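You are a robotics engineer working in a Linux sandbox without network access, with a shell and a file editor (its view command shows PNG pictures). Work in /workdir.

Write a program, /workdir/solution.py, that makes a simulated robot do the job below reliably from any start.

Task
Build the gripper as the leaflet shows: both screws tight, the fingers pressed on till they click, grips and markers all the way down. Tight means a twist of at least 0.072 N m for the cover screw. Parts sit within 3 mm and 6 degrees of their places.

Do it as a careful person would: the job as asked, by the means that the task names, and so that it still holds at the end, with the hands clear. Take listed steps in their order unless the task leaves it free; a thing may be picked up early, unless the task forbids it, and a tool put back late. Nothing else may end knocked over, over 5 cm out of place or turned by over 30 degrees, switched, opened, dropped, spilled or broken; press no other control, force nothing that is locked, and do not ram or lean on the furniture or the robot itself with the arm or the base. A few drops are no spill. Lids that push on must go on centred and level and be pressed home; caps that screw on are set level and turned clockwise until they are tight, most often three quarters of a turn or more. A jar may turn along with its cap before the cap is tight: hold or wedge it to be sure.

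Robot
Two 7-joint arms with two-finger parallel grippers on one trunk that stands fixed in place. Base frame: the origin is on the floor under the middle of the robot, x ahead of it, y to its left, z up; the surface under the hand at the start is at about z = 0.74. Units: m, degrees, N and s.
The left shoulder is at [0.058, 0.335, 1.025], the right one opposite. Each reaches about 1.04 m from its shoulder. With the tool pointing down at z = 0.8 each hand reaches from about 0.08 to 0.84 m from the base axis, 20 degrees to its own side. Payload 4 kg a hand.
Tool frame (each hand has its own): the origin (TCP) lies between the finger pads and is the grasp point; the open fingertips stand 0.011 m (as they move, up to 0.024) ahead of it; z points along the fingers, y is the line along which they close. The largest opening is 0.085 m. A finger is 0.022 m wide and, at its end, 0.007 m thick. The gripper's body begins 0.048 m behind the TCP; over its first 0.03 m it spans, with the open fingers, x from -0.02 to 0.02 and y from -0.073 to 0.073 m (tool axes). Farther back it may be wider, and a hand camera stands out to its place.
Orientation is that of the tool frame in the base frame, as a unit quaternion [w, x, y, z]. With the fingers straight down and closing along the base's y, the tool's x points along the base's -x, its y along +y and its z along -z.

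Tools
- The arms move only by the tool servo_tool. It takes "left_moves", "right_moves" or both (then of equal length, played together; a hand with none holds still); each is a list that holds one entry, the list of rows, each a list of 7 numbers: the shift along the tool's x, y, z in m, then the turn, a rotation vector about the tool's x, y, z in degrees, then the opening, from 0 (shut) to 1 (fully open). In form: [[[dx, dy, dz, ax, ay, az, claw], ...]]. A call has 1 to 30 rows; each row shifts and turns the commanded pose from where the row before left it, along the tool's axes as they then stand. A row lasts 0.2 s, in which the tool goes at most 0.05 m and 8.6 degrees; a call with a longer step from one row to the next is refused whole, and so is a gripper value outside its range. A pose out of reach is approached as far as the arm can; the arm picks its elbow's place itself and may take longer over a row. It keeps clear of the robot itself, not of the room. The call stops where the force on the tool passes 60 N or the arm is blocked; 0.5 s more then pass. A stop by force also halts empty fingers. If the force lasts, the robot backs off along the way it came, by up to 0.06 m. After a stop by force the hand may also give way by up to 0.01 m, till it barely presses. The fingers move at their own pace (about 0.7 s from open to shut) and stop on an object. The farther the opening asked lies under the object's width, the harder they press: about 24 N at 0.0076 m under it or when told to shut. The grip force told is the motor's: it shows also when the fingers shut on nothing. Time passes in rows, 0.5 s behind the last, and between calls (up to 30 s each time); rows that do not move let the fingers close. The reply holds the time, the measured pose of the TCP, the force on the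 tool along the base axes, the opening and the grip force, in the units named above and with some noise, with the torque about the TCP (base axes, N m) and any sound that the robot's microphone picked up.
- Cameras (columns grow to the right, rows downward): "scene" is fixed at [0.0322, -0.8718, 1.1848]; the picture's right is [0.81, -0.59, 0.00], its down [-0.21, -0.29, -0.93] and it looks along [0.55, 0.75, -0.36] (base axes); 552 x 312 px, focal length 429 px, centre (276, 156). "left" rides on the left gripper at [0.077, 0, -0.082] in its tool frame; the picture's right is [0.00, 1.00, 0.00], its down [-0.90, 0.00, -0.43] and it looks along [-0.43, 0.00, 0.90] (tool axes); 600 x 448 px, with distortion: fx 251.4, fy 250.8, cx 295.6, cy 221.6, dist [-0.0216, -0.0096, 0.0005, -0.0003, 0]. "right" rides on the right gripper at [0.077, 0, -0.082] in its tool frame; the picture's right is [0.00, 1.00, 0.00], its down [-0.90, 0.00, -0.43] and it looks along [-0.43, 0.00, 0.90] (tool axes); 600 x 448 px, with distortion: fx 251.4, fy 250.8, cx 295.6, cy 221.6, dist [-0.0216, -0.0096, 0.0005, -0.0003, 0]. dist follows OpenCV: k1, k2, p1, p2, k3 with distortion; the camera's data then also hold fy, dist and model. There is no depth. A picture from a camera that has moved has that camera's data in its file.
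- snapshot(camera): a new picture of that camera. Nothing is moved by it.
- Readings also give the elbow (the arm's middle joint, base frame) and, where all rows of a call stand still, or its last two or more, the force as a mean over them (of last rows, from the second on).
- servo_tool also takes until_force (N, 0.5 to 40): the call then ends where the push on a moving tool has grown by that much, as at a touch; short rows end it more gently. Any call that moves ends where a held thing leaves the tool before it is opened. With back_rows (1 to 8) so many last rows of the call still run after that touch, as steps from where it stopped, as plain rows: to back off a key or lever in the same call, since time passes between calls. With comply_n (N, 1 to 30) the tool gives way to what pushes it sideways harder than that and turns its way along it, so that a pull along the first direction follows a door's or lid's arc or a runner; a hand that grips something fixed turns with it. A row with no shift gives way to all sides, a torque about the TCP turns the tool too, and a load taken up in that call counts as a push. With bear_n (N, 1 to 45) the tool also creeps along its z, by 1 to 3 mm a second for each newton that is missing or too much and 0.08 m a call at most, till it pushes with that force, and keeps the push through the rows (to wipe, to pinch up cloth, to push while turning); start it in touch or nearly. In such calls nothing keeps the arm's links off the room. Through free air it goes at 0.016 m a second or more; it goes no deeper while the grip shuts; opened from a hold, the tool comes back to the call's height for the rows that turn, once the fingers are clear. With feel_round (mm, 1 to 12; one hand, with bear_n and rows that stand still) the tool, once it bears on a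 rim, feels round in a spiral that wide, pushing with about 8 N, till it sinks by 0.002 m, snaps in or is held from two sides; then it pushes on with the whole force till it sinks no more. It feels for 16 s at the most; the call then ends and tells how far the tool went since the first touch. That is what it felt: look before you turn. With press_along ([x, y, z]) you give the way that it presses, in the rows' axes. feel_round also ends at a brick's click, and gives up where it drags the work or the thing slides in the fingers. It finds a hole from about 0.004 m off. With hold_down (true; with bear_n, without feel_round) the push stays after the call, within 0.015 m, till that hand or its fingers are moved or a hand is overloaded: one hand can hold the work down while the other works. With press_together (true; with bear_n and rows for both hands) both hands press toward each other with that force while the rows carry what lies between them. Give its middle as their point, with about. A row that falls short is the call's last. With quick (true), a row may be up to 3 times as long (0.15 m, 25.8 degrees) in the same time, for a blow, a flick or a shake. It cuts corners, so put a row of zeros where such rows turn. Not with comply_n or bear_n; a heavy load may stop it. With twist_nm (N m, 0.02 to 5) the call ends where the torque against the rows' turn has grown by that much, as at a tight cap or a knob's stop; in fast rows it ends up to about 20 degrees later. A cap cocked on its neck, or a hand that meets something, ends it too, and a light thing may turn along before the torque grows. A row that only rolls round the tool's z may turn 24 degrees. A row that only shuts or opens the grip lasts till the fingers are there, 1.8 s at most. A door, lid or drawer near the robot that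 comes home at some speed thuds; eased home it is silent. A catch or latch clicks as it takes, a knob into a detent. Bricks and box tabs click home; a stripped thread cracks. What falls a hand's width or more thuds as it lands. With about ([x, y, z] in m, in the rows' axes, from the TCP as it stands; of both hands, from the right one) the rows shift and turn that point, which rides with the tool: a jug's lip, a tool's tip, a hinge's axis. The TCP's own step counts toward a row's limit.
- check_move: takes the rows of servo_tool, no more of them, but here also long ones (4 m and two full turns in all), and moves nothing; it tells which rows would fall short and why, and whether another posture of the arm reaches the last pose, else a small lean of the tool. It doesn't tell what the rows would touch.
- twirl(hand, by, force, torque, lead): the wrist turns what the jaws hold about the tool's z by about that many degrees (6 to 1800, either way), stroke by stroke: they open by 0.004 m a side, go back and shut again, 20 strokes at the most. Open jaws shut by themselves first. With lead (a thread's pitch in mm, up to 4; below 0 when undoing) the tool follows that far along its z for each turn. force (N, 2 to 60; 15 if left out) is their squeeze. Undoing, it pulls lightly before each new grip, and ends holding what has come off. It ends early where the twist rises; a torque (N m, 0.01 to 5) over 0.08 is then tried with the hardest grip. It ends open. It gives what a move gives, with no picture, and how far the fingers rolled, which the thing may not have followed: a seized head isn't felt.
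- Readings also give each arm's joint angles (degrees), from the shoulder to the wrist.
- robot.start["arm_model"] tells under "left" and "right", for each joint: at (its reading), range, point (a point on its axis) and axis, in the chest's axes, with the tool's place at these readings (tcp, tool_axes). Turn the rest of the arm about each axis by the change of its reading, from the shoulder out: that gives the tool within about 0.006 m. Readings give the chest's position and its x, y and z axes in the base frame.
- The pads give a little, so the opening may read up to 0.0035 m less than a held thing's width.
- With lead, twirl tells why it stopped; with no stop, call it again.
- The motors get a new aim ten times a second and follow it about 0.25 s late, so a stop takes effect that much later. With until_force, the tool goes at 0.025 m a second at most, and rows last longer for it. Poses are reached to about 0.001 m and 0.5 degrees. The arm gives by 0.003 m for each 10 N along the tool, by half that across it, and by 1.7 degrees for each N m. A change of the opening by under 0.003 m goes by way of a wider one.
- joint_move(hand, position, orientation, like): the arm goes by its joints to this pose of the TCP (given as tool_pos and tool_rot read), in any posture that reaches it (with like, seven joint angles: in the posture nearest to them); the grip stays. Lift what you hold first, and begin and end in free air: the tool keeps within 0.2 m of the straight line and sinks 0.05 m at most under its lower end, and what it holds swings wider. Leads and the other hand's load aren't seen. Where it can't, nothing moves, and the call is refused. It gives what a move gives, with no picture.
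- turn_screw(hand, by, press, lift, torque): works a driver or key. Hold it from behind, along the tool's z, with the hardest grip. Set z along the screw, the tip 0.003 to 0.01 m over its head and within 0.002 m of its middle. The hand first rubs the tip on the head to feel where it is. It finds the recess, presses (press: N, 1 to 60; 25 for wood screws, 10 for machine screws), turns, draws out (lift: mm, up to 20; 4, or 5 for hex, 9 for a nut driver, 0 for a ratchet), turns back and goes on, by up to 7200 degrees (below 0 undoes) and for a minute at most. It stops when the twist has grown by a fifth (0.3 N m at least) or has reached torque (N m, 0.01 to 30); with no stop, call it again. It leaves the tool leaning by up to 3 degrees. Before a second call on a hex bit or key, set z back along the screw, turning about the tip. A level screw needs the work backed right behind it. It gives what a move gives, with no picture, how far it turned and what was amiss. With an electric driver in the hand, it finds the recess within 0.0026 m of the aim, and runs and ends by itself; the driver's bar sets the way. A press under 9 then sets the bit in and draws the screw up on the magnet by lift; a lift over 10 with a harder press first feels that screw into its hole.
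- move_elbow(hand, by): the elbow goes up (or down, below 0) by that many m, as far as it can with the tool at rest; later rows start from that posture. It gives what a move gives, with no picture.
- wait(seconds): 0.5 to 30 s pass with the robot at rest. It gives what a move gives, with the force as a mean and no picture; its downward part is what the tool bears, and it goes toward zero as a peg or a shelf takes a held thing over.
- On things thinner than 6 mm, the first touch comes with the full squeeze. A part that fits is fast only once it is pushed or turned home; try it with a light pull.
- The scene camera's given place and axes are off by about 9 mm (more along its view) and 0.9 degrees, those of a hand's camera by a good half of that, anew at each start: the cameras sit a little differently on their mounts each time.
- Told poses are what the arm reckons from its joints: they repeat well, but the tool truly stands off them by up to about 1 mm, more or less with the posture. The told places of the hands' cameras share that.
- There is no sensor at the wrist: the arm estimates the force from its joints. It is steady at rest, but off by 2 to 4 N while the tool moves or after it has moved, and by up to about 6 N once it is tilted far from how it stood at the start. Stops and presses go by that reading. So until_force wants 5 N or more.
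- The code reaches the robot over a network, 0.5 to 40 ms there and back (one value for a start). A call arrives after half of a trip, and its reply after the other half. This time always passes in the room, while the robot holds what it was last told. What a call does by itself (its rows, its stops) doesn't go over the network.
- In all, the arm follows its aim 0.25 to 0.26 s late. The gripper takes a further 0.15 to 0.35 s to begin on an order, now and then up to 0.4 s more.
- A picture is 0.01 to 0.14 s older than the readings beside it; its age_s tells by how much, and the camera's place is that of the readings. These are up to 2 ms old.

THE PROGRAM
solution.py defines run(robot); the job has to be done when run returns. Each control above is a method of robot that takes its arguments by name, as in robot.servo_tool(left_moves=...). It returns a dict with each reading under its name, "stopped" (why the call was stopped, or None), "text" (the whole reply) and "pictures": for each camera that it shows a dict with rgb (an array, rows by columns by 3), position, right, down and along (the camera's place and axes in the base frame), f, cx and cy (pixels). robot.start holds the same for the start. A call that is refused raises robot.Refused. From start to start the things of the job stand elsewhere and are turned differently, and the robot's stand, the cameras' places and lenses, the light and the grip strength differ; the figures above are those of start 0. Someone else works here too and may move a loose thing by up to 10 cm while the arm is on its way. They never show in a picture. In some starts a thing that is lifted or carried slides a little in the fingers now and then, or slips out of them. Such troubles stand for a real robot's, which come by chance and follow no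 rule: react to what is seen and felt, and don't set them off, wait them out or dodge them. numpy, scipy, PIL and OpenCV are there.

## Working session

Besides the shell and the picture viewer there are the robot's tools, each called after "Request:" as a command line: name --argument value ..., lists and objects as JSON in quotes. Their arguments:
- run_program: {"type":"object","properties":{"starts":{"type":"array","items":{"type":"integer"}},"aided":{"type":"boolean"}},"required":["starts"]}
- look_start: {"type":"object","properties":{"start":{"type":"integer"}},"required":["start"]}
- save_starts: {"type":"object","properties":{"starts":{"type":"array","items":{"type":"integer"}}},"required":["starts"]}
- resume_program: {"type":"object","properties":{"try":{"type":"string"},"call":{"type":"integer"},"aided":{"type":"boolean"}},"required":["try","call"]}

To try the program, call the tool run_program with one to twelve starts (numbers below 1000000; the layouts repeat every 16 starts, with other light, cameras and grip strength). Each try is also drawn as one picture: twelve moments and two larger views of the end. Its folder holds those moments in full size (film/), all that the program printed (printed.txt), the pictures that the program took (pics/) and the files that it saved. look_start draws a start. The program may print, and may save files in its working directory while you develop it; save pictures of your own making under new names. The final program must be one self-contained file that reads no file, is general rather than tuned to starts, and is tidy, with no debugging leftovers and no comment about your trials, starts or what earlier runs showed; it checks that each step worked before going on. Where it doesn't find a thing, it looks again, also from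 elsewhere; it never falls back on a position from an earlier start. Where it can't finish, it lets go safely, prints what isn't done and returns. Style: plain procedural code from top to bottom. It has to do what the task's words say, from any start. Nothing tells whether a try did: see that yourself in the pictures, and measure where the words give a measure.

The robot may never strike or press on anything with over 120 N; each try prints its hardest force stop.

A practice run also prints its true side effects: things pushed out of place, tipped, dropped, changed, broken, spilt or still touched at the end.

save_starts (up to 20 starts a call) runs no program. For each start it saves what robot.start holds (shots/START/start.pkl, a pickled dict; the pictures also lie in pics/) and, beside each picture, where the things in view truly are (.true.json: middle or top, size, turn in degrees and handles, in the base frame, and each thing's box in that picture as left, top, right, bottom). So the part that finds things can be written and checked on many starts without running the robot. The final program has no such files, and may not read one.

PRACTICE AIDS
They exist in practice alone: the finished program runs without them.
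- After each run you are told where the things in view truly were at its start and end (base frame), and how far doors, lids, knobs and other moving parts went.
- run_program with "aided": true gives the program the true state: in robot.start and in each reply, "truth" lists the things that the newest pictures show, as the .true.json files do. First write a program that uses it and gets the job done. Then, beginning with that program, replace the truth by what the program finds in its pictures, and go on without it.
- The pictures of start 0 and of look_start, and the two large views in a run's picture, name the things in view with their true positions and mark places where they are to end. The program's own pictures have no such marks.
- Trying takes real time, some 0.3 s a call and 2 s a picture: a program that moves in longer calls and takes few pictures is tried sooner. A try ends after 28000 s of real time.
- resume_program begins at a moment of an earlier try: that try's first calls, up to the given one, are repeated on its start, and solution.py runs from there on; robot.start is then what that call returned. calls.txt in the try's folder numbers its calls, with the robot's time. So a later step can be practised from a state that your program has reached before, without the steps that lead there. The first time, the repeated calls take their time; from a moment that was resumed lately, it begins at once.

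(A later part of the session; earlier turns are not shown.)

```bash
cd /workdir; cat src/h_work.py
```

```text
# ---------------------------------------------------------------- taking and putting

def shut_on(hand, wide, opening):
    """Shuts the fingers. Tells whether they hold something of this width; if not, they open again."""
    play(hand, [], 0.0, still=2)
    if -3.5 * MM < width(hand) - wide < 2 * MM:
        return True
    play(hand, [], opening, still=2)
    return False


def grasp(thing, hand, G, wide, opening):
    """Looks at a thing from close by and shuts the fingers on it."""
    planned = thing["pose"]
    travel(hand, planned @ G @ shift(z=-0.065), cruise(), opening)
    above = look(hand)
    confirm(thing, above)
    if angle(planned, thing["pose"]) > 25 or clearance(thing["pose"] @ G, opening, thing) < 0:
        raise Trouble("the " + thing["kind"] + " needs another grasp")
    move(hand, thing["pose"] @ G @ shift(z=-0.06))
    if move(hand, thing["pose"] @ G @ shift(z=-0.003), step=0.005, until_force=9, still=1):
        raise Trouble("something is in the fingers' way")
    between_pads = look(hand)
    T = measure(thing, [above, between_pads])[0]
    if present(thing, [between_pads], T) < 0.28:
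        forget(thing)
        raise Trouble("the " + thing["kind"] + " has been moved")
    thing["pose"] = T
    settle(hand, T @ G, 0.4 * MM)
    if not shut_on(hand, wide, opening):
        forget(thing)
        raise Trouble("the fingers did not close on the " + thing["kind"])


def take(hand, thing, G):
    """Notes that a hand now holds a thing, which its pads have centred and squared."""
    pads = shift(z=0.015)
    off = untwist(inv(tool(hand) @ pads) @ thing["pose"] @ G @ pads)
    thing.update(in_hand=pads @ twist(off * [1, 0, 1, 0, 1, 0]) @ inv(G @ pads), wide=width(hand))
    world["held"][hand] = thing


def pick(thing, hand, G, wide, opening):
    park(other(hand))
    grasp(thing, hand, G, wide, opening)
    take(hand, thing, G)
    forget(thing)
    move(hand, shift(z=0.02) @ world["aim"][hand], step=0.007)


def let_go(hand):
    world["held"][hand] = None
    play(hand, [], width(hand) + 0.008, still=2)
    move(hand, shift(z=0.021) @ world["aim"][hand], step=0.007)


def footprint(thing):
    """Points that cover a thing on its site: the housing lies crosswise there, other things any way round."""
    if thing["kind"] == "housing":
        return table_grid((-0.029, -0.071), (0.03, 0.072), 0, 0.0142).reshape(-1, 3)
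    radius = norm(np.ptp(moved(thing["rest"], shape(thing)["corners"]), axis=0)[:2]) / 2
    return np.concatenate([ring(disc(share * radius / MM), 0) for share in (0.3, 0.7, 1)])


def set_down(hand):
    """Puts what a hand holds on a free spot of the table."""
    thing = world["held"][hand]
    if not known("housing"):
        search("housing")
    spot, centre = best_site(footprint(thing))[1], middle(dict(thing, pose=thing["rest"])) * [1, 1, 0]
    ends = [shift(*spot) @ turn("z", yaw) @ shift(*-centre) @ thing["rest"] @ inv(thing["in_hand"])
            for yaw in ((90, 270) if thing["kind"] == "housing" else range(0, 360, 30))]
    above = handiest(hand, [(crowding(clearance(T, thing["wide"] + 0.008), 0.02), shift(z=0.015) @ T)
                            for T in ends if in_reach(hand, T)], carrying(hand))
    lay(hand, shift(z=-0.015) @ above @ thing["in_hand"])


def lay(hand, end):
    """Lowers what a hand holds onto the table, at a given pose, and lets go."""
    thing = world["held"][hand]
    travel(hand, shift(z=0.015) @ end @ inv(thing["in_hand"]), np.clip(tool(hand)[2, 3], carrying(hand), carrying(hand) + 0.05))
    if thing["kind"] != "screw":
        check_hold(hand, look(hand))
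    move(hand, shift(z=0.006) @ end @ inv(thing["in_hand"]), step=0.005)
    move(hand, shift(z=-0.005) @ end @ inv(thing["in_hand"]), step=0.001, until_force=5, still=1)
    thing["pose"] = level(thing, tool(hand) @ thing["in_hand"])
    let_go(hand)
    world["things"].append(thing)


def plan_move(thing):
    """The cost and the grasp for moving a thing so that it can be stood upright."""
    kind = thing["kind"]
    if lean(thing["rest"]) < 45:
        grasps = holds(thing, sum(PINCHES[kind], []), range(-60, 61, 15), [thing["rest"], np.eye(4)])
    else:
        grasps = holds(thing, FALLEN[kind][0], np.arange(-172.5, 181, 7.5), [thing["rest"]], functools.partial(takeovers, kind))
    return plan_grasp(thing, grasps, lambda *_: 0)


def meet(giver, options):
    """Passes a thing to the other hand in free air. Options are (its pose, the giver's grip, the taker's grasp, the width there)."""
    taker, thing, z = other(giver), world["held"][giver], carrying(giver)
    cost, plan = np.inf, None
    for T, grip, G, wide in options:
        way = route(giver, T @ inv(grip), z, tool(taker))[0]
        if way < cost:
            way += route(taker, T @ G @ shift(z=-0.07), 1.0, T @ inv(grip))[0]
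            cost, plan = cheapest([(cost, plan), (way, (T, grip, G, wide))])
    if plan is None:
        raise Trouble("the hands cannot meet")
    T, thing["in_hand"], G, wide = plan
    travel(giver, T @ inv(thing["in_hand"]), z)
    check_hold(giver, look(giver))
    T = tool(giver) @ thing["in_hand"]
    travel(taker, T @ G @ shift(z=-0.07), 1.0, wide + 0.018)
    picture = look(taker)
    views = [(picture, [own_hand(picture), (hand_shape(width(giver))["hull"], tool(giver))])]
    thing["pose"] = fit(shape(thing), T, views, T, belief(1.5, 1, inv(thing["in_hand"]) @ shift(z=0.015)), (5, 3, 2, 1.5))[0]
    blocked = move(taker, thing["pose"] @ G, step=0.005, until_force=9, still=1)
    if blocked or not shut_on(taker, wide, wide + 0.018):
        move(taker, world["aim"][taker] @ shift(z=-0.07), step=0.01)
        raise Trouble("the " + thing["kind"] + " was not handed over")
    world["held"][giver] = None
    take(taker, thing, G)
    play(giver, [], width(giver) + 0.018, still=2)
    move(giver, world["aim"][giver] @ shift(z=-0.07), step=0.012)
    park(giver)


def turn_over(giver):
    """Passes a part that is held by its foot to the other hand, with both hands leaning towards each other."""
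    thing, options = world["held"][giver], []
    side, grip = np.sign(shoulder(giver)[1]), inv(thing["in_hand"])
    raise_elbow(giver)
    for G, wide in takeovers(thing["kind"], grip, thing["wide"])[:6]:
        level_hands = pose(Rotation.align_vectors([[0, side, 0]], [unit(G[:3, 2] - grip[:3, 2])])[0].as_matrix())
        for spin in range(0, 360, 30):
            T = shift(0.46, 0, world["table"] + 0.23) @ turn("y", spin) @ level_hands @ shift(*-middle(dict(thing, pose=np.eye(4))))
            if (T @ G + T @ grip)[:3, 2] @ [0.3, 0, -1] > 0.7 * norm((G + grip)[:3, 2]) - 0.2:
                options.append((T, thing["in_hand"], G, wide))
    meet(giver, options)


def shift_aside(thing):
    """Stands a thing upright on a free spot. A screw that had fallen over stays in the hand."""
    plan, fallen = plan_move(thing)[1], lean(thing["rest"]) >= 45
    if plan is None:
        doubt(thing)
        raise Trouble("the fingers cannot get at the " + thing["kind"])
    pick(thing, *plan)
    if fallen:
        turn_over(plan[0])
    thing["rest"] = np.eye(4)
    if not (fallen and thing["kind"] == "screw"):
        set_down(other(plan[0]) if fallen else plan[0])


def recover(keep=("screwdriver", "screw")):
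    """After a trouble: draws the hands back, and puts down what they hold unless it is of a kind to keep."""
    for hand in HANDS:
        try:
            if world["held"][hand]:
                move(hand, raised(world["aim"][hand], carrying(hand)), step=0.01)
                if world["held"][hand]["kind"] not in keep:
                    set_down(hand)
            elif tool(hand)[2, 3] < cruise():
                let_go(hand)
        except Trouble as trouble:
            report("Could not draw back: " + str(trouble))


def insist(step, *args, tries=8):
    """Tries a step until it works."""
    for _ in range(tries - 1):
        try:
            return step(*args)
        except Trouble as trouble:
            report("Trying again: " + str(trouble))
            recover()
    return step(*args)


def place_housing():
    """Makes sure that the housing stands crosswise on a flat spot that both hands reach."""
    if not loose("housing"):
        search("housing")
    work = housing()
    if "site" not in work or norm(work["site"] - middle(work)) > 0.02:
        points = footprint(work)
        here = site_costs(work["pose"][None, :3, 3], moved(turn("z", heading(work["pose"]) - 90), points), work)[0]
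        if here + 8 * work["pose"][0, 0] ** 2 + lean(work["pose"]) / 5 > best_site(points, work)[0] + 2.5:
            shift_aside(work)
        work["site"] = middle(work)


# ---------------------------------------------------------------- fitting the parts

# how far each part travels from its first touch to its seat (mm), the push that takes it home (N),
# and the height over its seat (mm) from which on it counts as caught on something
FITS = dict(servo=(45, 10, 3), pinion=(10, 10, 2.6), rack=(10.5, 9, 3.6), cover=(23.5, 10, 2.6), screw=(11.7, 7, 2.4),
            finger=(14.5, 25, 2.6), grip=(18.5, 16, 2.2), marker=(9, 14, 2.2))


def seat_of(kind, parent, place):
    """Where a part belongs, in the housing's axes; place is given in the axes of its parent, if it has one."""
    entry = shift(z=FITS[kind][0] * MM)
    return upright(parent["seat"] @ place @ entry) @ inv(entry) if parent else place


def fetch(kind, seat):
    """Takes up a part so that it can be fitted, by way of another spot if need be. Returns the hand."""
    depth = FITS[kind][0] * MM
    tilts, sunk = (range(-60, 61, 15), shift(z=-depth)) if kind == "screw" else ([0], np.eye(4))
    for attempt in range(4):
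        for hand in HANDS:
            if world["held"][hand] and world["held"][hand]["kind"] == kind:
                return hand
            raise_elbow(hand)
        if not loose(kind):
            search(kind)
        options = [(*plan_grasp(thing, holds(thing, PINCHES[kind][0], tilts, [thing["rest"], sunk]),
                                lambda hand, G, wide: plan_seat(hand, kind, G, wide, seat, depth)[0]), thing)
                   for thing in loose(kind) if lean(thing["rest"]) < 45]
        cost, plan, thing = cheapest(options) if options else (np.inf, None, None)
        awkward = loose(kind) if cost > (20 if kind == "screw" else 5) else []
        detour, nearest = cheapest((plan_move(one)[0] + 2.5 + 3 * attempt, one) for one in awkward)
        if cost < detour:
            pick(thing, *plan)
            thing["rest"] = np.eye(4)
            return plan[0]
        shift_aside(nearest)
    raise Trouble("the " + kind + " cannot be taken the right way")


def tool_over(hand, seat, height):
    """The tool's pose that puts the part in its fingers at a height over a seat."""
    return housing()["pose"] @ seat @ shift(z=height) @ inv(world["held"][hand]["in_hand"])


def height_over(hand, seat):
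    return (inv(housing()["pose"] @ seat) @ tool(hand) @ world["held"][hand]["in_hand"])[2, 3]


def take_aim(hand, parent, place):
    """Looks at the part and its seat from the side and from just over it. Returns the seat."""
    kind, pictures = world["held"][hand]["kind"], []
    depth = FITS[kind][0] * MM
    park(other(hand))
    for height, aside in ((0.04, 0.065 if kind == "cover" else 0.04), (0.008, 0)):
        goal = tool_over(hand, seat_of(kind, parent, place), depth + height)
        if pictures:
            move(hand, raised(goal, tool(hand)[2, 3]))
            move(hand, goal, still=1)
        else:
            travel(hand, raised(goal @ shift(y=aside), cruise()), carrying(hand))
        pictures.append(look(hand))
        if kind != "screw":
            check_hold(hand, pictures[-1])
        check_work(pictures)
        if parent:
            check_train(parent["root"], pictures)
    return seat_of(kind, parent, place)


def sink(hand, seat, height, force):
    """Lowers the part to a height over its seat, or until it bears with a force. Returns the height that it got to."""
    goal = tool_over(hand, seat, height)
    if force > 7:
        goal = shift(z=goal[2, 3] - world["aim"][hand][2, 3]) @ world["aim"][hand]
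    move(hand, goal, step=0.0011, until_force=force, still=1)
    return height_over(hand, seat)


def lower_home(hand, seat, feeling):
    """Lowers the part into its seat and presses it home, feeling round for the way in if need be. Tells whether it got there."""
    kind, snaps = world["held"][hand]["kind"], world["snaps"]
    depth, push, caught = np.multiply(FITS[kind], [MM, 1, MM])
    settle(hand, tool_over(hand, seat, depth + 0.0015))
    if sink(hand, seat, -0.002, 7) > 0.0016 or push > 10:
        sink(hand, seat, -push * 0.0006, push)
    if (feeling or push > 10) and height_over(hand, seat) > caught and world["snaps"] == snaps:
        play(hand, [], still=2, bear_n=min(push, 10), feel_round=2.5)
        sink(hand, seat, -push * 0.0006, push)
    return height_over(hand, seat) < caught or kind == "finger" and world["snaps"] > snaps


def peck(hand, seat, rim, radii):
    """Dips a screw's tip lightly at spots round a seat until it sinks under a rim's height. Returns that spot, or None."""
    for k, radius in enumerate(radii):
        spot = shift(radius * MM * np.cos(2.5 * k), radius * MM * np.sin(2.5 * k)) @ seat
        if k:
            move(hand, shift(z=0.0035) @ world["aim"][hand])
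        settle(hand, tool_over(hand, spot, rim + 0.0015), 0.35 * MM)
        move(hand, shift(z=rim - 0.002 - height_over(hand, seat)) @ world["aim"][hand], step=0.0012, still=1)
        if height_over(hand, seat) < rim - 0.0011:
            return spot
    return None


def feel_tip(hand, beside, reach, step):
    """Touches the cover with the tip of what a hand holds, which tells how far that tip stands out."""
    thing, spot = world["held"][hand], shift(*beside[:2, 3], COVER_TOP) @ turn("z", heading(beside))
    move(hand, tool_over(hand, spot, reach), still=1)
    move(hand, tool_over(hand, spot, -reach - 0.003), step=step, until_force=6.5, still=1)
    error = height_over(hand, spot)
    if abs(error) > reach:
        raise Trouble("the " + thing["kind"] + " does not meet the cover")
    thing["in_hand"] = thing["in_hand"] @ shift(z=-error)


def thread_in(hand, seat):
    """Measures the screw's tip and the cover's hole, and leads the one through the other into the housing. Tells whether it did."""
    depth = FITS["screw"][0] * MM
    feel_tip(hand, shift(y=0.012) @ seat, 0.0045, 0.0006)
    check_screw(hand, look(hand))
    move(hand, shift(z=0.016) @ world["aim"][hand])
    move(hand, tool_over(hand, seat, depth + 0.016), still=1)
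    spot = peck(hand, hole_in_cover(look(hand), seat), depth, [0] + [0.6] * 5 + [1.2] * 5)
    if spot is not None:
        spot = peck(hand, spot, 0.0037, [0] + [0.8] * 5 + [1.5] * 3)
    if spot is not None:
        move(hand, shift(z=-0.0025) @ world["aim"][hand], step=0.0012, still=1)
    return spot is not None and height_over(hand, seat) < 0.0015


def square_cover():
    """Brings the loose cover flush with the housing: pushes both from each end, then pinches their sides."""
    place_housing()
    work, free = housing(), [hand for hand in HANDS if not world["held"][hand]]

    def down_at(x, yaw, opening=0.0):
        return work["pose"] @ tool_down((x * MM, 0, 0.041 + fingertip(opening)), yaw)

    cost, *way = cheapest((effort(hand, down_at(93, yaw)) + effort(hand, down_at(-93, yaw)), hand, yaw)
                          for hand in free for yaw in (0, 180))
    if cost == np.inf:
        raise Trouble("the fingers cannot get at the cover")
    hand, yaw = way
    park(other(hand))
    for k, (begin, end) in enumerate(((89, 78), (-93, -82))):
        if clearance(down_at(begin, yaw), 0.0, work) > 2 * MM:
            travel(hand, raised(down_at(begin, yaw), cruise()), cruise(), 0.0)
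            if k == 0:
                check_work([look(hand)])
            move(hand, shift(z=0.022) @ down_at(begin, yaw), step=0.02, still=1)
            if not move(hand, down_at(begin, yaw), step=0.005, until_force=9):
                move(hand, down_at(end, yaw), step=0.003, still=1)
                move(hand, down_at(begin, yaw))
    pinch = down_at(-33, yaw, 58 * MM)
    travel(hand, raised(pinch, cruise()), cruise(), 0.075)
    move(hand, shift(z=0.022) @ pinch, step=0.02, still=1)
    if move(hand, pinch, step=0.005, until_force=9, still=1) or not shut_on(hand, 58 * MM, 0.075):
        raise Trouble("the cover cannot be set square")
    let_go(hand)
    move(hand, raised(world["aim"][hand], cruise()), step=0.02)
    cover = known("cover")[0]
    cover["seat"] = shift(z=cover["seat"][2, 3])
    rebuild()


def centre_jaw(hand, root):
    """Slides a jaw to its place by the part of it that is still between the fingers."""
    rack = world["built"][root]
    for _ in range(4):
        pictures = [look(hand)]
        check_work(pictures)
        check_train(root, pictures)
        error = np.sign(rack["seat"][0, 3]) * JAW - rack["seat"][0, 3]
        if abs(error) < 0.5 * MM:
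            break
        move(hand, shift(*housing()["pose"][:3, 0] * error) @ world["aim"][hand], step=0.001, until_force=7, still=1)


def inspect(hand, part, rides):
    """Looks at a fitted part from two sides. Returns the pose that it has on the housing, and how well that fits."""
    start, pictures = world["aim"][hand], []
    for goal in (start @ shift(z=-0.02), raised(start @ shift(y=-0.035), cruise())):
        move(hand, goal, still=1)
        pictures.append(look(hand))
    check_work(pictures)
    if rides:
        check_train(part["root"], pictures)
    slack = 0.7 if rides else 1.5
    T, support = fit_fitted([part], pictures, part["seat"], [(0, 0, z * MM) for z in (0, 3, 6)],
                            belief([slack, slack, 3], [1.5, 1.5, 3]))
    return T, support


def press_on(hand, part, force):
    """Presses on the top of a fitted part with the shut fingers."""
    corners = shape(part)["corners"]
    top = housing()["pose"] @ part["seat"] @ shift(*corners[corners[:, 2] > corners[:, 2].max() - 0.1 * MM].mean(0))
    goals = [top @ tool_down((0, 0, fingertip(0) + 0.01), yaw) for yaw in range(0, 360, 45)]
    travel(hand, handiest(hand, [(crowding(clearance(T @ shift(z=0.008), 0)), T) for T in goals], cruise()), cruise(), 0.0)
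    move(hand, world["aim"][hand] @ shift(z=0.012 + force * 0.0006), step=0.0012, until_force=force, still=1)
    move(hand, raised(world["aim"][hand], top[2, 3] + 0.045), step=0.01)


def seated(part, T, support):
    off = inv(part["seat"]) @ T
    return support > 0.3 and off[2, 3] < FITS[part["kind"]][2] * MM and norm(off[:2, 3]) < 2.5 * MM and lean(off) < 3.5


def check_fit(hand, part, snaps):
    """Makes sure that a part sits, pressing on it if need be; a finger sits once there has been another snap."""
    kind, rides = part["kind"], world["built"][part["root"]]["kind"] == "rack" != part["kind"]
    T, support = inspect(hand, part, rides)
    if support > 0.3 and (world["snaps"] == snaps if kind == "finger" else not seated(part, T, support)):
        press_on(hand, dict(part, seat=T), FITS[kind][1] + 8)
        T, support = inspect(hand, part, rides)
    if not (world["snaps"] > snaps if kind == "finger" else seated(part, T, support)):
        world["built"].pop()
        rebuild()
        part.update(pose=housing()["pose"] @ T, rest=shift(z=T[2, 3]))
        world["things"].append(part)
        raise Trouble("the " + kind + " does not sit right")
    if not rides:
        part["seat"] = shift(*T[:2, 3], part["seat"][2, 3]) @ turn("z", heading(T))
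        rebuild()


def add(kind, parent, place):
    """Fetches a part, fits it and checks that it sits. Returns it."""
    place_housing()
    hand = fetch(kind, seat_of(kind, parent, place))
    part, depth = world["held"][hand], FITS[kind][0] * MM
    S = plan_seat(hand, kind, inv(part["in_hand"]), part["wide"], seat_of(kind, parent, place), depth)[1]
    if S is None:
        set_down(hand)
        raise Trouble("the " + kind + " cannot be fitted as it is held")
    for attempt in range(5 if kind == "screw" else 3):
        if kind == "screw" and attempt in (1, 3):
            square_cover()
        seat, snaps = take_aim(hand, parent, place @ S), world["snaps"]
        if thread_in(hand, seat) if kind == "screw" else lower_home(hand, seat, attempt > 0):
            break
        move(hand, shift(z=depth + 0.01 - height_over(hand, seat)) @ world["aim"][hand], step=0.004)
    else:
        raise Trouble("the " + kind + " does not go in")
    world["held"][hand] = None
    part.update(seat=seat, root=parent["root"] if parent else len(world["built"]))
    world["built"].append(part)
    rebuild()
    if kind == "marker":
        centre_jaw(hand, part["root"])
    let_go(hand)
    if kind != "screw":
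        check_fit(hand, part, snaps)
    report("Fitted: " + kind)
    return part
```

```bash
cd /workdir; cat src/i_drive.py src/z_run.py; cat runs/053_start3{2,3,4}/printed.txt
```

```text
# ---------------------------------------------------------------- the screwdriver

def from_behind(hand):
    """Tells whether a hand holds the screwdriver along its fingers."""
    load = world["held"][hand]
    return bool(load) and load["kind"] == "screwdriver" and lean(load["in_hand"], DOWN) < 45


def carrying(hand):
    """A height of the TCP at which a hand passes over all the parts with what it holds."""
    load = world["held"][hand]
    hang = moved(load["in_hand"], shape(load)["corners"])[:, 2].max() if load else 0
    return cruise() + max(0.0, hang - 0.04)


def hand_over(giver, grasps, wide):
    """Passes the screwdriver, lying level, to the other hand, which takes it by one of these grasps."""
    side = np.sign(shoulder(giver if from_behind(giver) else other(giver))[1])
    park(other(giver))
    raise_elbow(giver)
    if from_behind(giver):
        roll(giver, -joints(giver)[6])
    poses = [shift(x, side * y, world["table"] + 0.23) @ turn("z", side * 90) @ shift(-SHAFT) @ LYING
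             for x in (0.42, 0.48) for y in (0, -0.07)]
    grips = [world["held"][giver]["in_hand"] @ turn("z", spin) for spin in ((0, 180) if from_behind(giver) else [0])]
    meet(giver, list(itertools.product(poses, grips, grasps, [wide])))


def hold_driver(lengthwise):
    """Gets the screwdriver into a hand, from behind or from the side. Returns that hand."""
    if not any(world["held"].values()):
        if not loose("screwdriver"):
            search("screwdriver")
        driver = loose("screwdriver")[0]
        plan = plan_grasp(driver, holds(driver, PINCHES["screwdriver"][0], (87, 100, 112), [LYING]), lambda *_: 0)[1]
        if plan is None:
            doubt(driver)
            raise Trouble("the fingers cannot get at the screwdriver")
        pick(driver, *plan)
        world.setdefault("borrowed", (driver["pose"], plan[1]))
    hand = next(hand for hand in HANDS if world["held"][hand])
    if from_behind(hand) == lengthwise:
        return hand
    if lengthwise:
        hand_over(hand, [tool_down((0, 0, SHAFT), yaw) for yaw in (90, 270)], 31 * MM)
    else:
        hand_over(hand, [world["borrowed"][1]], 32.5 * MM)
    return other(hand)


def put_back():
    """Lays the screwdriver down where it was taken."""
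    if "borrowed" in world:
        lay(hold_driver(False), world["borrowed"][0])
        del world["borrowed"]


def tip_at(hand, spot):
    """The tool's pose that stands the screwdriver, turned as it is, on a spot of the housing."""
    yaw = heading(inv(housing()["pose"]) @ world["aim"][hand] @ world["held"][hand]["in_hand"])
    return tool_over(hand, shift(*spot) @ turn("z", yaw), 0.0)


def twist_on(hand):
    return world["reading"][hand + "_ft_torque"][2]


def roll(hand, degrees, first=(), **options):
    """Turns the screwdriver round its shaft, clockwise for degrees over 0, after some first steps in its own axes."""
    grip, rows = world["held"][hand]["in_hand"], int(np.ceil(abs(degrees) / 8.5))
    steps = itertools.accumulate([*first] + [turn("z", -degrees / max(rows, 1))] * rows, np.matmul)
    play(hand, [world["aim"][hand] @ grip @ step @ inv(grip) for step in steps], still=2, **options)


def draw_out(hand, lift):
    """Eases the twist, lifts the tip out of the recess, and turns the wrist back by whole quarter turns."""
    roll(hand, -90 * round((joints(hand)[6] + 120) / 82), [turn("z", 3), shift(z=lift), np.eye(4)])
    trust_reading(hand, 0.0)


def aim_driver(screw):
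    """Brings the screwdriver over a screw's head, and measures both. Returns the hand and the top of the head."""
    hand = hold_driver(True)
    place_housing()
    park(other(hand))
    head = screw["seat"][:3, 3] + 20 * MM * UP
    spots = [shift(*head) @ shift(y=0.016) @ turn("z", yaw) for yaw in range(0, 360, 30)]
    beside = cheapest((route(hand, tool_over(hand, spot, 0.03), carrying(hand), tool(other(hand)))[0], spot) for spot in spots)[1]
    travel(hand, tool_over(hand, beside, 0.03), carrying(hand))
    pictures = [look(hand)]
    check_hold(hand, pictures[0])
    check_work(pictures)
    feel_tip(hand, beside, 0.0075, 0.0011)
    check_tip(hand, look(hand))
    move(hand, tip_at(hand, beside[:3, 3] + 0.005 * UP), step=0.005, still=1)
    # So far from the camera, its own error counts. It changes sides with a half turn, and is the same for the tip.
    seen = []
    for degrees in (0, -180 * np.sign(joints(hand)[6] + 0.01)):
        roll(hand, degrees)
        check_work([look(hand)])
        seen.append(moved(housing()["pose"], head))
    error = (seen[1] - seen[0]) * [0.5, 0.5, 0]
    housing()["pose"] = shift(*-error) @ housing()["pose"]
    world["held"][hand]["in_hand"] = shift(*-error @ tool(hand)[:3, :3]) @ world["held"][hand]["in_hand"]
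    move(hand, tip_at(hand, head + 0.004 * UP), still=1)
    return hand, head


def turned_along(hand, head):
    """Tells whether the housing has begun to turn with the screw whose head is given."""
    work, picture = housing(), look(hand)
    starts = [work["pose"] @ shift(*head) @ turn("z", -degrees) @ shift(*-head) for degrees in range(0, 25, 4)]
    T, support = max((measure(work, [picture], start) for start in starts), key=lambda result: result[1])
    turned = support > 0.38 and heading(inv(T) @ work["pose"]) > 2.5
    if turned:
        work["pose"] = T
    return turned


def stroke(hand, head, far, slack):
    """Presses the tip in and turns it through the wrist's range, in short steps near the seat. Tells whether the screw is tight."""
    end = joints(hand)[6] + 220
    roll(hand, 270 if far else 25, [np.eye(4)] * 5, bear_n=PRESS, twist_nm=2 * FIRM)
    for _ in range(18):
        torque = twist_on(hand) - slack
        if torque > FIRM and (turned_along(hand, head) or torque > TIGHT):
            return True
        if joints(hand)[6] > (165 if torque > FIRM else end):
            break
        roll(hand, 14 if torque > FIRM else 25, bear_n=PRESS)
    return False


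def drive(screw):
    """Turns a screw down with the screwdriver until its head is on the cover and it is tight."""
    hand, head = aim_driver(screw)
    slack, lift, aside = [], 0.0, 0.0
    for k in range(12):
        draw_out(hand, lift)
        settle(hand, tip_at(hand, head + [aside * np.cos(2.5 * k), aside * np.sin(2.5 * k), 0.002]), 0.7 * MM)
        slack.append(twist_on(hand))
        screw["strokes"] = screw.get("strokes", 0) + 1
        tight = stroke(hand, head, screw["strokes"] <= 6, np.median(slack))
        height = height_over(hand, shift(z=COVER_TOP))
        if height < (1.5 if screw["strokes"] <= 3 else -0.3) * MM:
            screw["strokes"], tight = screw["strokes"] - 1, False
            break
        if tight:
            break
        lift, aside = head[2] - COVER_TOP - height + 0.002 + PRESS * 0.0005, MM * (screw["strokes"] > 8 and height > 3 * MM)
    roll(hand, -5)
    move(hand, shift(z=0.03) @ world["aim"][hand], step=0.005, still=1)
    trust_reading(hand, 0.0)
    if not tight or height > 3 * MM:
        raise Trouble("the screwdriver does not get the screw home")
    screw.update(seat=shift(*head[:2], COVER_TOP - 15.7 * MM), tight=True)
    rebuild()
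    report("Tightened: screw")
# ---------------------------------------------------------------- the job

def build():
    insist(survey, tries=3)
    servo = insist(add, "servo", None, shift(z=8.05 * MM))
    pinion = insist(add, "pinion", servo, shift(z=34.1 * MM))
    lag = np.radians((heading(pinion["seat"]) + 180 / 14) % (360 / 14) - 180 / 14) * 10.5 * MM
    racks = [insist(add, "rack", None, turn("z", yaw) @ shift(lag - JAW, 0, 42.3 * MM)) for yaw in (0, 180)]
    insist(add, "cover", None, shift(z=52.7 * MM))
    insist(square_cover, tries=3)
    screws = [insist(add, "screw", None, shift(x * MM, 0, 48.7 * MM)) for x in (60, -60)]
    for screw in screws:
        insist(drive, screw, tries=4)
    insist(put_back)
    fingers = [insist(add, "finger", rack, shift(z=19.4 * MM)) for rack in racks]
    for finger in fingers:
        insist(add, "grip", finger, shift(2.23 * MM, 0, 36 * MM))
    for finger, yaw in zip(fingers, (0, 180)):
        insist(add, "marker", finger, shift(-21.1 * MM, 0, 13.6 * MM) @ turn("z", yaw))


def undone():
    fitted = [part["kind"] for part in world["built"]]
    jobs = ["fit a " + kind for kind in FITS for _ in range(KINDS[kind][0] - fitted.count(kind))]
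    jobs += ["tighten a screw"] * (2 - sum("tight" in part for part in world["built"]))
    return jobs + ["put the screwdriver back"] * ("borrowed" in world)


def stand_clear():
    put_back()
    for hand in HANDS:
        park(hand)


def run(robot):
    setup(robot)
    try:
        build()
    except Trouble as trouble:
        report("Stopped: " + str(trouble))
        recover(["screwdriver"])
    try:
        insist(stand_clear, tries=3)
    except Trouble as trouble:
        report("Stopped: " + str(trouble))
    print("Not done: " + ", ".join(undone()) if undone() else "The gripper is built.")
  132 s  Fitted: servo
  144 s  Trying again: the pinion has been moved
  191 s  Fitted: pinion
  217 s  Fitted: rack
  287 s  Fitted: rack
  329 s  Fitted: cover
  400 s  Fitted: screw
  439 s  Fitted: screw
  705 s  Tightened: screw
  928 s  Tightened: screw
 1008 s  Fitted: finger
 1080 s  Fitted: finger
 1121 s  Fitted: grip
 1160 s  Fitted: grip
 1165 s  Trying again: the marker needs another grasp
 1172 s  Trying again: the marker needs another grasp
 1231 s  Trying again: the marker does not sit right
 1332 s  Trying again: the marker cannot be taken the right way
 1444 s  Trying again: the marker cannot be taken the right way
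 1546 s  Trying again: the marker cannot be taken the right way
 1648 s  Trying again: the marker cannot be taken the right way
 1755 s  Stopped: the marker cannot be taken the right way
Not done: fit a marker, fit a marker
  144 s  Fitted: servo
  200 s  Fitted: pinion
  236 s  Fitted: rack
  251 s  Trying again: the fingers did not close on the rack
  322 s  Fitted: rack
  361 s  Fitted: cover
  445 s  Fitted: screw
  487 s  Fitted: screw
  752 s  Tightened: screw
  964 s  Tightened: screw
 1037 s  Fitted: finger
 1115 s  Fitted: finger
 1188 s  Fitted: grip
 1188 s  Trying again: the fingers cannot get at the grip
 1206 s  Trying again: the fingers cannot get at the grip
 1224 s  Trying again: the fingers cannot get at the grip
 1493 s  Trying again: no grip is to be seen
 1755 s  Trying again: no grip is to be seen
 2025 s  Trying again: no grip is to be seen
 2276 s  Trying again: no grip is to be seen
 2531 s  Stopped: no grip is to be seen
Not done: fit a grip, fit a marker, fit a marker
  123 s  Fitted: servo
  158 s  Fitted: pinion
  190 s  Fitted: rack
  223 s  Fitted: rack
  262 s  Fitted: cover
  370 s  Fitted: screw
  417 s  Fitted: screw
  470 s  Trying again: the screwdriver does not meet the cover
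  478 s  Trying again: the screwdriver does not meet the cover
  486 s  Trying again: the screwdriver does not meet the cover
  494 s  Stopped: the screwdriver does not meet the cover
Not done: fit a finger, fit a finger, fit a grip, fit a grip, fit a marker, fit a marker, tighten a screw, tighten a screw
```

```bash
cd /workdir; cat src/g_look.py; cat src/b_motion.py
```

```text
# ---------------------------------------------------------------- keeping track of things

def known(kind):
    return [thing for thing in world["things"] + world["built"] + list(world["held"].values()) if thing and thing["kind"] == kind]


def loose(kind):
    return [thing for thing in world["things"] if thing["kind"] == kind]


def forget(thing):
    world["things"] = apart(world["things"], thing)
    world["last_seen"][thing["kind"]] = thing["pose"]


def doubt(thing):
    """Forgets a thing, and notes that it is not worth going there for it again."""
    forget(thing)
    world["doubts"].append((thing["kind"], middle(thing)))


def present(thing, pictures, T):
    """The share of a thing's inside, at a pose, in which the pictures show something other than plain ground."""
    yes, seen = showing([(picture, colour_map(picture)) for picture in pictures], moved(T, shape(thing)["probes"]), -1)
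    return (yes.sum() + 1) / (seen.sum() + 1)


def candidates(kind, pictures, low, high, fallen):
    """What find gives, rated lower where a close look has found nothing before."""
    found = find(kind, pictures, low, high, rests_of(kind, fallen))
    for thing in found:
        thing["rating"] -= 0.15 * sum(was == kind and norm(spot - middle(thing)) < 0.008 for was, spot in world["doubts"])
    return sorted(found, key=lambda thing: -thing["rating"])


def take_stock(pictures, low, high, fallen=()):
    """Forgets the things that the pictures show to be gone, and finds the missing ones in a patch of the table."""
    for thing in world["things"]:
        if thing["kind"] != "leaflet" and present(thing, pictures, thing["pose"]) < 0.45:
            forget(thing)
    for kind, (count, _, _) in KINDS.items():
        missing = count - len(known(kind))
        if missing > 0:
            found = candidates(kind, pictures, low, high, kind in fallen)
            world["things"] += [thing for thing in found if thing["rating"] > 0.33][:missing]


def sweep(aside=0.0):
    """Pictures of the whole table."""
    pictures, row = [], [(0.42, 0.94, 0), (0.57, 0.94, 0), (0.70, 0.96, 12)]
    if any(from_behind(hand) for hand in HANDS):
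        put_back()
    for hand, lanes in (("right", (-0.38, -0.12)), ("left", (0.36, 0.12))):
        park(other(hand))
        for y, stops in zip(lanes, (row, row[::-1])):
            for x, z, tilt in stops:
                goals = [(abs(yaw) / 30, tool_down((x - aside, y + aside, z), yaw, tilt)) for yaw in (0, -15, 15, -30, 30)]
                travel(hand, handiest(hand, goals, z), z, None if world["held"][hand] else FULL_WIDTH)
                pictures.append(look(hand))
    return pictures


def survey():
    pictures = sweep()
    for hand in HANDS:
        calibrate(hand, [picture for picture in pictures if picture["hand"] == hand])
    take_stock(pictures, *BENCH)
    map_ground(pictures)


def look_round(spot):
    """Close pictures of the table round a spot."""
    hand = min(HANDS, key=lambda hand: norm(spot - shoulder(hand)) + bool(world["held"][hand]) + from_behind(hand))
    park(other(hand))
    pictures = []
    for dx, dy in ((0.03, 0.06), (0.03, -0.06), (-0.05, -0.05), (-0.05, 0.05)):
        goals = []
        for yaw, tilt, up in itertools.product((0, -30, 30, -60, 60, 180), (0, 20, 40), (0.095, 0.13, 0.17)):
            T = shift(spot[0] + dx, spot[1] + dy, world["table"]) @ tool_down((0, 0, 0), bearing(hand, spot) + yaw, tilt) @ shift(z=-up)
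            if in_reach(hand, T) and T[2, 3] > world["table"] + 0.085 and clearance(T, FULL_WIDTH) > 0.02:
                goals.append((abs(yaw) / 60 + tilt / 30 + up * 15, T))
        try:
            travel(hand, handiest(hand, goals, cruise()), cruise(), None if world["held"][hand] else FULL_WIDTH)
            pictures.append(look(hand))
        except Trouble:
            continue
    return pictures


def search(kind):
    """Looks for a part where it was last, then wherever something like it shows on the whole table."""
    spots = [moved(world["last_seen"][kind], world["shapes"][kind]["probes"][0])] if kind in world["last_seen"] else []
    for aside in (0.04, -0.03, None):
        for spot in spots:
            take_stock(look_round(spot), spot[:2] - 0.17, spot[:2] + 0.17, [kind])
            if loose(kind):
                return
        if aside:
            spots = [middle(thing) for thing in candidates(kind, sweep(aside), *BENCH, True)[:3]]
    raise Trouble("no " + kind + " is to be seen")


def slid_over(picture, thing, span):
    """The poses, the best first, at which a thing fits a picture when it is slid and turned a little on the table."""
    found, centre = [], middle(thing)
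    hiding = screens(picture, centre, thing)
    for yaw in (0, -7, 7, -14, 14):
        if abs(yaw) < 180 / KINDS[thing["kind"]][1]:
            T = shift(*centre) @ turn("z", yaw) @ shift(*-centre) @ thing["pose"]
            match, step = slide(picture, shape(thing), T, hiding, span)
            found.append((-match, shift(*on_level(picture, project(picture, centre) + step, centre[2])[0] - centre) @ T))
    return [T for _, T in sorted(found, key=lambda option: option[0])]


def bar_contrast(picture, T):
    """How much darker a marker's top is along the place of its bar than beside it."""
    lines = moved(T, np.array([ring([(x, y) for y in (-3, -1, 1, 3)], 18.1) for x in (-2.03, -4.07, 0.5)]))
    return sample(smooth(picture), project(picture, lines)).mean((1, 2)) @ [-2, 1, 1]


def confirm(thing, picture):
    """Measures a thing in a close picture, or forgets it if it isn't there."""
    fits = [measure(thing, [picture], T) for T in [thing["pose"]] + slid_over(picture, thing, 14)[:2]]
    T, support = max(fits, key=lambda result: result[1])
    if thing["kind"] == "marker" and lean(T) < 30:
        T, support = measure(thing, [picture], max((T @ turn("z", a) for a in (0, 90, 180, 270)),
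                                                       key=lambda S: bar_contrast(picture, S)))
    if support < (0.2 if thing["kind"] == "screw" else 0.38) or present(thing, [picture], T) < 0.6:
        doubt(thing)
        raise Trouble("the " + thing["kind"] + " is not where it was")
    thing["pose"] = T


def best_fit(fits, expected):
    """Of several (pose, support) results the best; those far from the expected pose have to be better to count."""
    return max(fits, key=lambda result: result[1] - 12 * norm(result[0][:3, 3] - expected[:3, 3]))


def check_hold(hand, picture):
    """Measures how a thing lies in the fingers. It may have slid down the pads, and the long screwdriver may be askew."""
    thing = world["held"][hand]
    thing["pose"] = expected = picture["tool"] @ thing["in_hand"]
    pads, views = picture["tool"] @ shift(z=0.02), [(picture, screens(picture, picture["tool"][:3, 3], thing))]
    if thing["kind"] == "screwdriver":
        sureness = belief((1.5, 0.5, 2), (2, 2, 0.5), inv(expected) @ pads)
        starts = [pads @ turn("x", a) @ turn("y", b) @ inv(pads) @ expected for a in (0, -1.5, 1.5) for b in (0, -1.5, 1.5)]
    else:
        sureness = belief((0.3, 0.2, 2.5), (0.3, 0.8, 0.4), inv(expected) @ pads)
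        starts = [shift(z=-slid * MM) @ expected for slid in (0, 2.5, 5, 7.5)]
    T = best_fit([fit(shape(thing), T, views, expected, sureness) for T in starts], expected)[0]
    thing["in_hand"] = inv(picture["tool"]) @ T


def check_tip(hand, picture):
    """Measures where the tip of the held screwdriver is, once its height is known."""
    thing = world["held"][hand]
    thing["pose"] = expected = picture["tool"] @ thing["in_hand"]
    views, sureness = [(picture, screens(picture, expected[:3, 3], thing))], belief((3, 3, 0.1), (1, 1, 0.3))
    starts = [shift(*(picture["tool"][:3, :2] @ (x * MM, y * MM))[:2]) @ expected
              for x in (0, -1.5, 1.5, -3, 3) for y in (0, -1.2, 1.2)]
    T = best_fit([fit(shape(thing), T, views, expected, sureness) for T in starts], expected)[0]
    thing["in_hand"] = inv(picture["tool"]) @ T


def round_spot(picture, colour, centre, outline, radius, across):
    """The level shift at which something round at a centre lacks a colour most against its ground, and how clearly it does.

    The outline is a list of (degrees from the camera's side, height in mm); across limits the shift to the sides."""
    image, sight = smooth(picture) @ np.float32(colour), camera(picture)[:3, 3] - centre
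    axes = turn("z", np.degrees(np.arctan2(sight[1], sight[0])))
    shifts = moved(axes, table_grid((-0.0045, -across), (0.0045, across), 0, 0.0001).reshape(-1, 1, 3))
    outer, inner = (sample(image, project(picture, centre + shifts + [moved(axes @ turn("z", a), (r, 0, z * MM)) for a, z in outline]))
                    for r in (radius + 0.7 * MM, radius - 0.7 * MM))
    best = (outer - inner).mean(1).argmax()
    return shifts[best, 0], 1 - inner[best].mean() / max(outer[best].mean(), 20)


def check_screw(hand, picture):
    """Measures where the tip of a held screw is while it touches the cover."""
    screw, outline = world["held"][hand], [(a, 0.2) for a in range(-90, 91, 15)] + [(a, z) for a in (-90, 90) for z in (1.5, 3)]
    T = picture["tool"] @ screw["in_hand"]
    off, clear = round_spot(picture, (-1, 0, 1), T[:3, 3], outline, 2 * MM, 0.002)
    if clear < 0.2:
        raise Trouble("the screw's tip is not to be seen")
    screw["in_hand"] = inv(picture["tool"]) @ shift(*off) @ T


def hole_in_cover(picture, seat):
    """A screw's seat, put under the cover's hole as a picture shows it."""
    work, outline = housing()["pose"], [(a, 0) for a in range(0, 360, 20)]
    off, clear = round_spot(picture, (0, 0, 1), moved(work, [*seat[:2, 3], COVER_TOP]), outline, 2.7 * MM, 0.004)
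    return shift(*off @ work[:3, :3] * [1, 1, 0] * (clear > 0.3)) @ seat


def assembled(parts):
    return merged([(world["shapes"]["shell"], np.eye(4))] + [(shape(part), part["seat"]) for part in parts])


def rebuild():
    """Makes one shape of the housing and what is fitted to it."""
    world["shapes"]["housing"] = assembled(world["built"])


def check_work(pictures):
    """Measures where the housing stands."""
    work = housing()
    if len(pictures) == 1:
        confirm(work, pictures[0])
    views = [(picture, screens(picture, middle(work), work)) for picture in pictures]
    work["pose"] = fit(shape(work), work["pose"], views, level(work, work["pose"]), belief([20, 20, 1], [0.15, 0.15, 20]))[0]


def upright(T):
    return shift(*T[:3, 3]) @ turn("z", heading(T))


def in_line(T):
    """A pose on the housing's long axis and square to it, as near as can be to the given one."""
    return shift(T[0, 3], 0, T[2, 3]) @ turn("z", 180 * round(heading(T) / 180))


def fit_fitted(parts, pictures, expected, steps, sureness):
    """The pose on the housing of the first of several parts that move as one, and the share of their edges found."""
    work = housing()
    model = merged([(shape(part), inv(parts[0]["seat"]) @ part["seat"]) for part in parts])
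    others = assembled(apart(world["built"], *parts))["hull"], work["pose"]
    views = [(picture, screens(picture, middle(work), work) + [others]) for picture in pictures]
    expected, steps = work["pose"] @ expected, np.array(steps) @ work["pose"][:3, :3].T
    match = edge_match(views, model, expected, steps)
    peaks = [k for k in np.argsort(-match) if len(steps) < 4 or match[k] == match[max(0, k - 1):k + 2].max()][:3]
    T, support = best_fit([fit(model, shift(*steps[k]) @ expected, views, expected, sureness) for k in peaks], expected)
    return inv(work["pose"]) @ T, support


def check_train(root, pictures):
    """Measures a part in the housing again, along with all that rides on it. A rack may have slid."""
    parts = [part for part in world["built"] if part["root"] == root]
    was, slides = parts[0]["seat"], parts[0]["kind"] == "rack"
    steps = [(x * MM, 0, 0) for x in (np.arange(-12, 12.1, 0.75) if slides and len(pictures) <= len(parts) else [0])]
    T, support = fit_fitted(parts, pictures, in_line(was), steps, belief([5 if slides else 1, 0.3, 0.15], [0.3, 0.3, 0.5]))
    if support > 0.25:
        for part in parts:
            part["seat"] = upright(T) @ inv(was) @ part["seat"]
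        rebuild()

# ---------------------------------------------------------------- the arms

def setup(robot):
    start = robot.start
    chest = pose(np.array(start["chest axes"]).T, start["chest position"])
    world.update(robot=robot, reading=start, arm={}, aim={}, claw={}, told_mount={}, mount={}, held={},
                 shapes=make_shapes(), things=[], built=[], last_seen={}, doubts=[], snaps=0, table=0.739)
    world["shapes"]["shell"] = world["shapes"]["housing"]
    for hand in HANDS:
        told = start["arm_model"][hand]
        tcp = chest @ pose(squared(told["tool_axes"]), told["tcp"])
        world["arm"][hand] = dict(at=np.array(told["at"]), range=np.array(told["range"]), tcp=tcp,
                                  point=moved(chest, told["point"]), axis=unit(told["axis"] @ chest[:3, :3].T))
        world["told_mount"][hand] = world["mount"][hand] = inv(tcp) @ told_camera(start["pictures"][hand])
        world["aim"][hand], world["claw"][hand], world["held"][hand] = tool(hand), 1.0, None


def report(text):
    print(f"{world['reading']['t']:5.0f} s  {text}")


def act(control, **args):
    try:
        world["reading"] = getattr(world["robot"], control)(**args)
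    except world["robot"].Refused as refusal:
        raise Trouble("the robot refused a call: " + str(refusal))
    world["snaps"] += any(line.startswith("heard") and "snap" in line for line in world["reading"]["text"].split("\n"))
    return world["reading"]


def tool(hand):
    w, x, y, z = world["reading"][hand + "_tool_rot"]
    return pose(Rotation.from_quat([x, y, z, w]).as_matrix(), world["reading"][hand + "_tool_pos"])


def joints(hand):
    return np.array(world["reading"][hand + "_joint angles"], float)


def width(hand):
    return world["reading"][hand + "_gripper_width"]


def shoulder(hand):
    return world["arm"][hand]["point"][1]


def other(hand):
    return HANDS[1 - HANDS.index(hand)]


def forward(hand, q):
    """The tool's pose at these joint angles, and the joints' axes and points."""
    arm, T, axes, points = world["arm"][hand], np.eye(4), [], []
    for point, axis, change in zip(arm["point"], arm["axis"], np.radians(q - arm["at"])):
        axes.append(T[:3, :3] @ axis)
        points.append(T[:3, :3] @ point + T[:3, 3])
        rot = cv2.Rodrigues(axis * change)[0]
        T = T @ pose(rot, point - rot @ point)
    return T @ arm["tcp"], np.array(axes), np.array(points)


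def follow(hand, q, path):
    """Predicts the joint angles at the end of a path, and rates how awkward it is (inf: out of reach)."""
    low, high = world["arm"][hand]["range"].T
    awkward = 0.0
    for goal in path + path[-1:] * 2:
        T, axes, points = forward(hand, q)
        jacobian = np.r_[np.cross(axes, T[:3, 3] - points).T, axes.T]
        error = np.r_[goal[:3, 3] - T[:3, 3], cv2.Rodrigues(goal[:3, :3] @ T[:3, :3].T)[0].ravel()]
        for _ in range(2):
            step = np.degrees(jacobian.T @ np.linalg.solve(jacobian @ jacobian.T + 1e-4 * np.eye(6), error))
            free = (q + step > low) & (q + step < high)
            if free.all():
                break
            jacobian = jacobian * free
        q = np.clip(q + step, low, high)
        if norm(error[:3]) > 0.08 or q[3] < 8 or abs(q[2]) > 110:
            return q, np.inf
        margin = min((q - low).min(), (high - q).min())
        awkward = max(awkward, max(0, 12 - margin) / 6 + max(0, 36 - q[3]) ** 2 / 100 + max(0, abs(q[2]) - 55) / 20)
    return q, awkward if norm(error[:3]) < 0.003 and norm(error[3:]) < 0.02 else np.inf


def between(A, B, step=0.04, degrees=8.0):
    d = untwist(inv(A) @ B)
    n = int(max(1, np.ceil(norm(d[:3]) / step), np.ceil(np.degrees(norm(d[3:])) / degrees)))
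    return [A @ twist(d * k / n) for k in range(1, n + 1)]


def swing(A, B, extra):
    """A straight way from A to B that turns about the vertical, by extra degrees more than it has to."""
    rot = B[:3, :3] @ A[:3, :3].T
    spin = np.degrees(np.arctan2(rot[1, 0] - rot[0, 1], rot[0, 0] + rot[1, 1]))
    rest = untwist(inv(A) @ turn("z", -spin) @ B) * [0, 0, 0, 1, 1, 1]
    spin += extra
    n = int(max(1, np.ceil(norm(B[:3, 3] - A[:3, 3]) / 0.045), np.ceil((abs(spin) + np.degrees(norm(rest))) / 8.4)))
    return [pose((turn("z", spin * k / n) @ A @ twist(rest * k / n))[:3, :3], A[:3, 3] + (B[:3, 3] - A[:3, 3]) * k / n)
            for k in range(1, n + 1)]


def play(hand, path, opening=None, still=0, **options):
    """Sends a hand along a list of poses, with one opening for all or one for each. Returns why it stopped short, or None."""
    poses = [world["aim"][hand]] + path
    poses += poses[-1:] * still
    claws = np.broadcast_to(world["claw"][hand] if opening is None else np.clip(np.divide(opening, FULL_WIDTH), 0, 1), len(poses) - 1)
    rows = [[*(untwist(inv(A) @ B) * np.repeat([1, 180 / np.pi], 3)).round(9).tolist(), float(claw)]
            for A, B, claw in zip(poses, poses[1:], claws)]
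    world["claw"][hand], why = claws[-1], None
    for k in range(0, len(rows), 30):
        reply = act("servo_tool", **{hand + "_moves": [rows[k:k + 30]]}, **options)
        why = reply["stopped"] or ("out of reach" if "out of reach" in reply["text"] else None)
        world["aim"][hand] = tool(hand) if why or "bear_n" in options else poses[min(k + 30, len(rows))]
        load = world["held"][hand]
        if load and width(hand) < load["wide"] - 0.004:
            halfway = shift(*(poses[k] - tool(hand))[:3, 3] / 2) @ tool(hand)
            world["held"][hand], world["last_seen"][load["kind"]] = None, halfway @ load["in_hand"]
            raise Trouble("the " + load["kind"] + " slipped out of the fingers")
        if why:
            break
    return why


def trust_reading(hand, share, turning=True):
    """Moves the remembered aim by a share of the way to where the tool is read to be."""
    off = untwist(inv(world["aim"][hand]) @ tool(hand))
    if norm(off[:3]) > 2 * MM or np.degrees(norm(off[3:])) > 1:
        share, turning = 1.0, True
    world["aim"][hand] = world["aim"][hand] @ twist(off * share * np.repeat([1, turning], 3))


def move(hand, goal, opening=None, step=0.04, **options):
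    return play(hand, between(world["aim"][hand], goal, step), opening, **options)


def settle(hand, goal, within=0.25 * MM):
    """Goes to a pose nearby, and corrects what the joints' friction leaves of the way of the TCP or of the load's foot."""
    point = world["held"][hand]["in_hand"][:3, 3] if world["held"][hand] else np.zeros(3)
    why = move(hand, goal, step=0.015, still=1)
    for _ in range(4):
        error = moved(tool(hand), point) - moved(goal, point)
        if why or norm(error * [1, 1, 0.5]) < within:
            break
        world["aim"][hand] = shift(*error * (0.6 if norm(error) < 2 * MM else 1)) @ world["aim"][hand]
        why = move(hand, goal, still=1)
    return why


def raised(T, z):
    return shift(z=max(0.0, z - T[2, 3])) @ T


def brushing(hand, path, mate):
    """Rates how near a hand and its load come on a way to the leaflet, or to the other hand at the pose mate."""
    points, load = hand_shape(width(hand) + 0.01)["corners"][::5], world["held"][hand]
    if load:
        points = np.r_[points, moved(load["in_hand"], shape(load)["corners"][::3])]
    swept, room = np.concatenate([moved(T, points) for T in path[::-2]]), 0.03
    tall = [(shape(thing), thing["pose"], 0.0) for thing in loose("leaflet")]
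    for model, T, margin in tall + [(hand_shape(width(other(hand))), mate, 0.01)] * (mate is not None):
        near = moved(inv(T), swept)
        near = near[((near > model["corners"].min(0) - 0.04) & (near < model["corners"].max(0) + 0.04)).all(1)]
        if len(near):
            room = min(room, distance(model["hull"], near).min() - margin)
    return crowding(room, 0.02)


def route(hand, goal, z, mate=None):
    """The cost and the poses of the handiest way up to a height, across, and down to a goal."""
    start = world["aim"][hand]
    A, B = raised(start, z), raised(goal, z)
    rise = between(start, A) + [A] if A[2, 3] > start[2, 3] + MM else []
    sink = [B] + between(B, goal) if B[2, 3] > goal[2, 3] + MM else []
    best = np.inf, None
    for extra in (0, 360, -360):
        path = rise + swing(A, B, extra) + sink
        if len(path) / 40 < best[0] and len(path) < len(rise + sink) + 52:
            cost = len(path) / 40 + follow(hand, joints(hand), path)[1]
            if cost < best[0]:
                best = cheapest([best, (cost + brushing(hand, path[len(rise):], mate), path)])
    return best


def raise_elbow(hand, sunk=30):
    """Brings an elbow that has sunk to one side back over the arm."""
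    if abs(joints(hand)[2]) > sunk:
        act("move_elbow", hand=hand, by=0.2)
        world["aim"][hand] = tool(hand)


def travel(hand, goal, z, opening=None):
    path = route(hand, goal, z, tool(other(hand)))[1]
    if path is None:
        raise Trouble("the arm cannot get there")
    why = play(hand, path, opening, still=1)
    if why:
        raise Trouble("the arm was stopped on its way: " + why)
    trust_reading(hand, 0.5)


def bearing(hand, at):
    """The direction from a shoulder to a point, in degrees."""
    return np.degrees(np.arctan2(at[1] - shoulder(hand)[1], at[0] - shoulder(hand)[0]))


def handiest(hand, goals, z):
    """Of several (cost, pose) options, the pose that is cheapest together with the way to it."""
    best = np.inf, None
    for cost, goal in sorted(goals, key=lambda option: option[0]):
        if cost < best[0]:
            best = cheapest([best, (cost + route(hand, goal, z, tool(other(hand)))[0], goal)])
    if best[1] is None:
        raise Trouble("the arm cannot get there")
    return best[1]


def park(hand):
    at = shoulder(hand) * [0, 1.3, 0] + [0.45, 0, 1.02]
    if norm(tool(hand)[:3, 3] - at) > 0.02:
        z = carrying(hand) + 0.02
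        travel(hand, handiest(hand, [(0.3 * (yaw < 90), tool_down(at, yaw)) for yaw in range(-45, 270, 45)], z), z)
    raise_elbow(hand)
```

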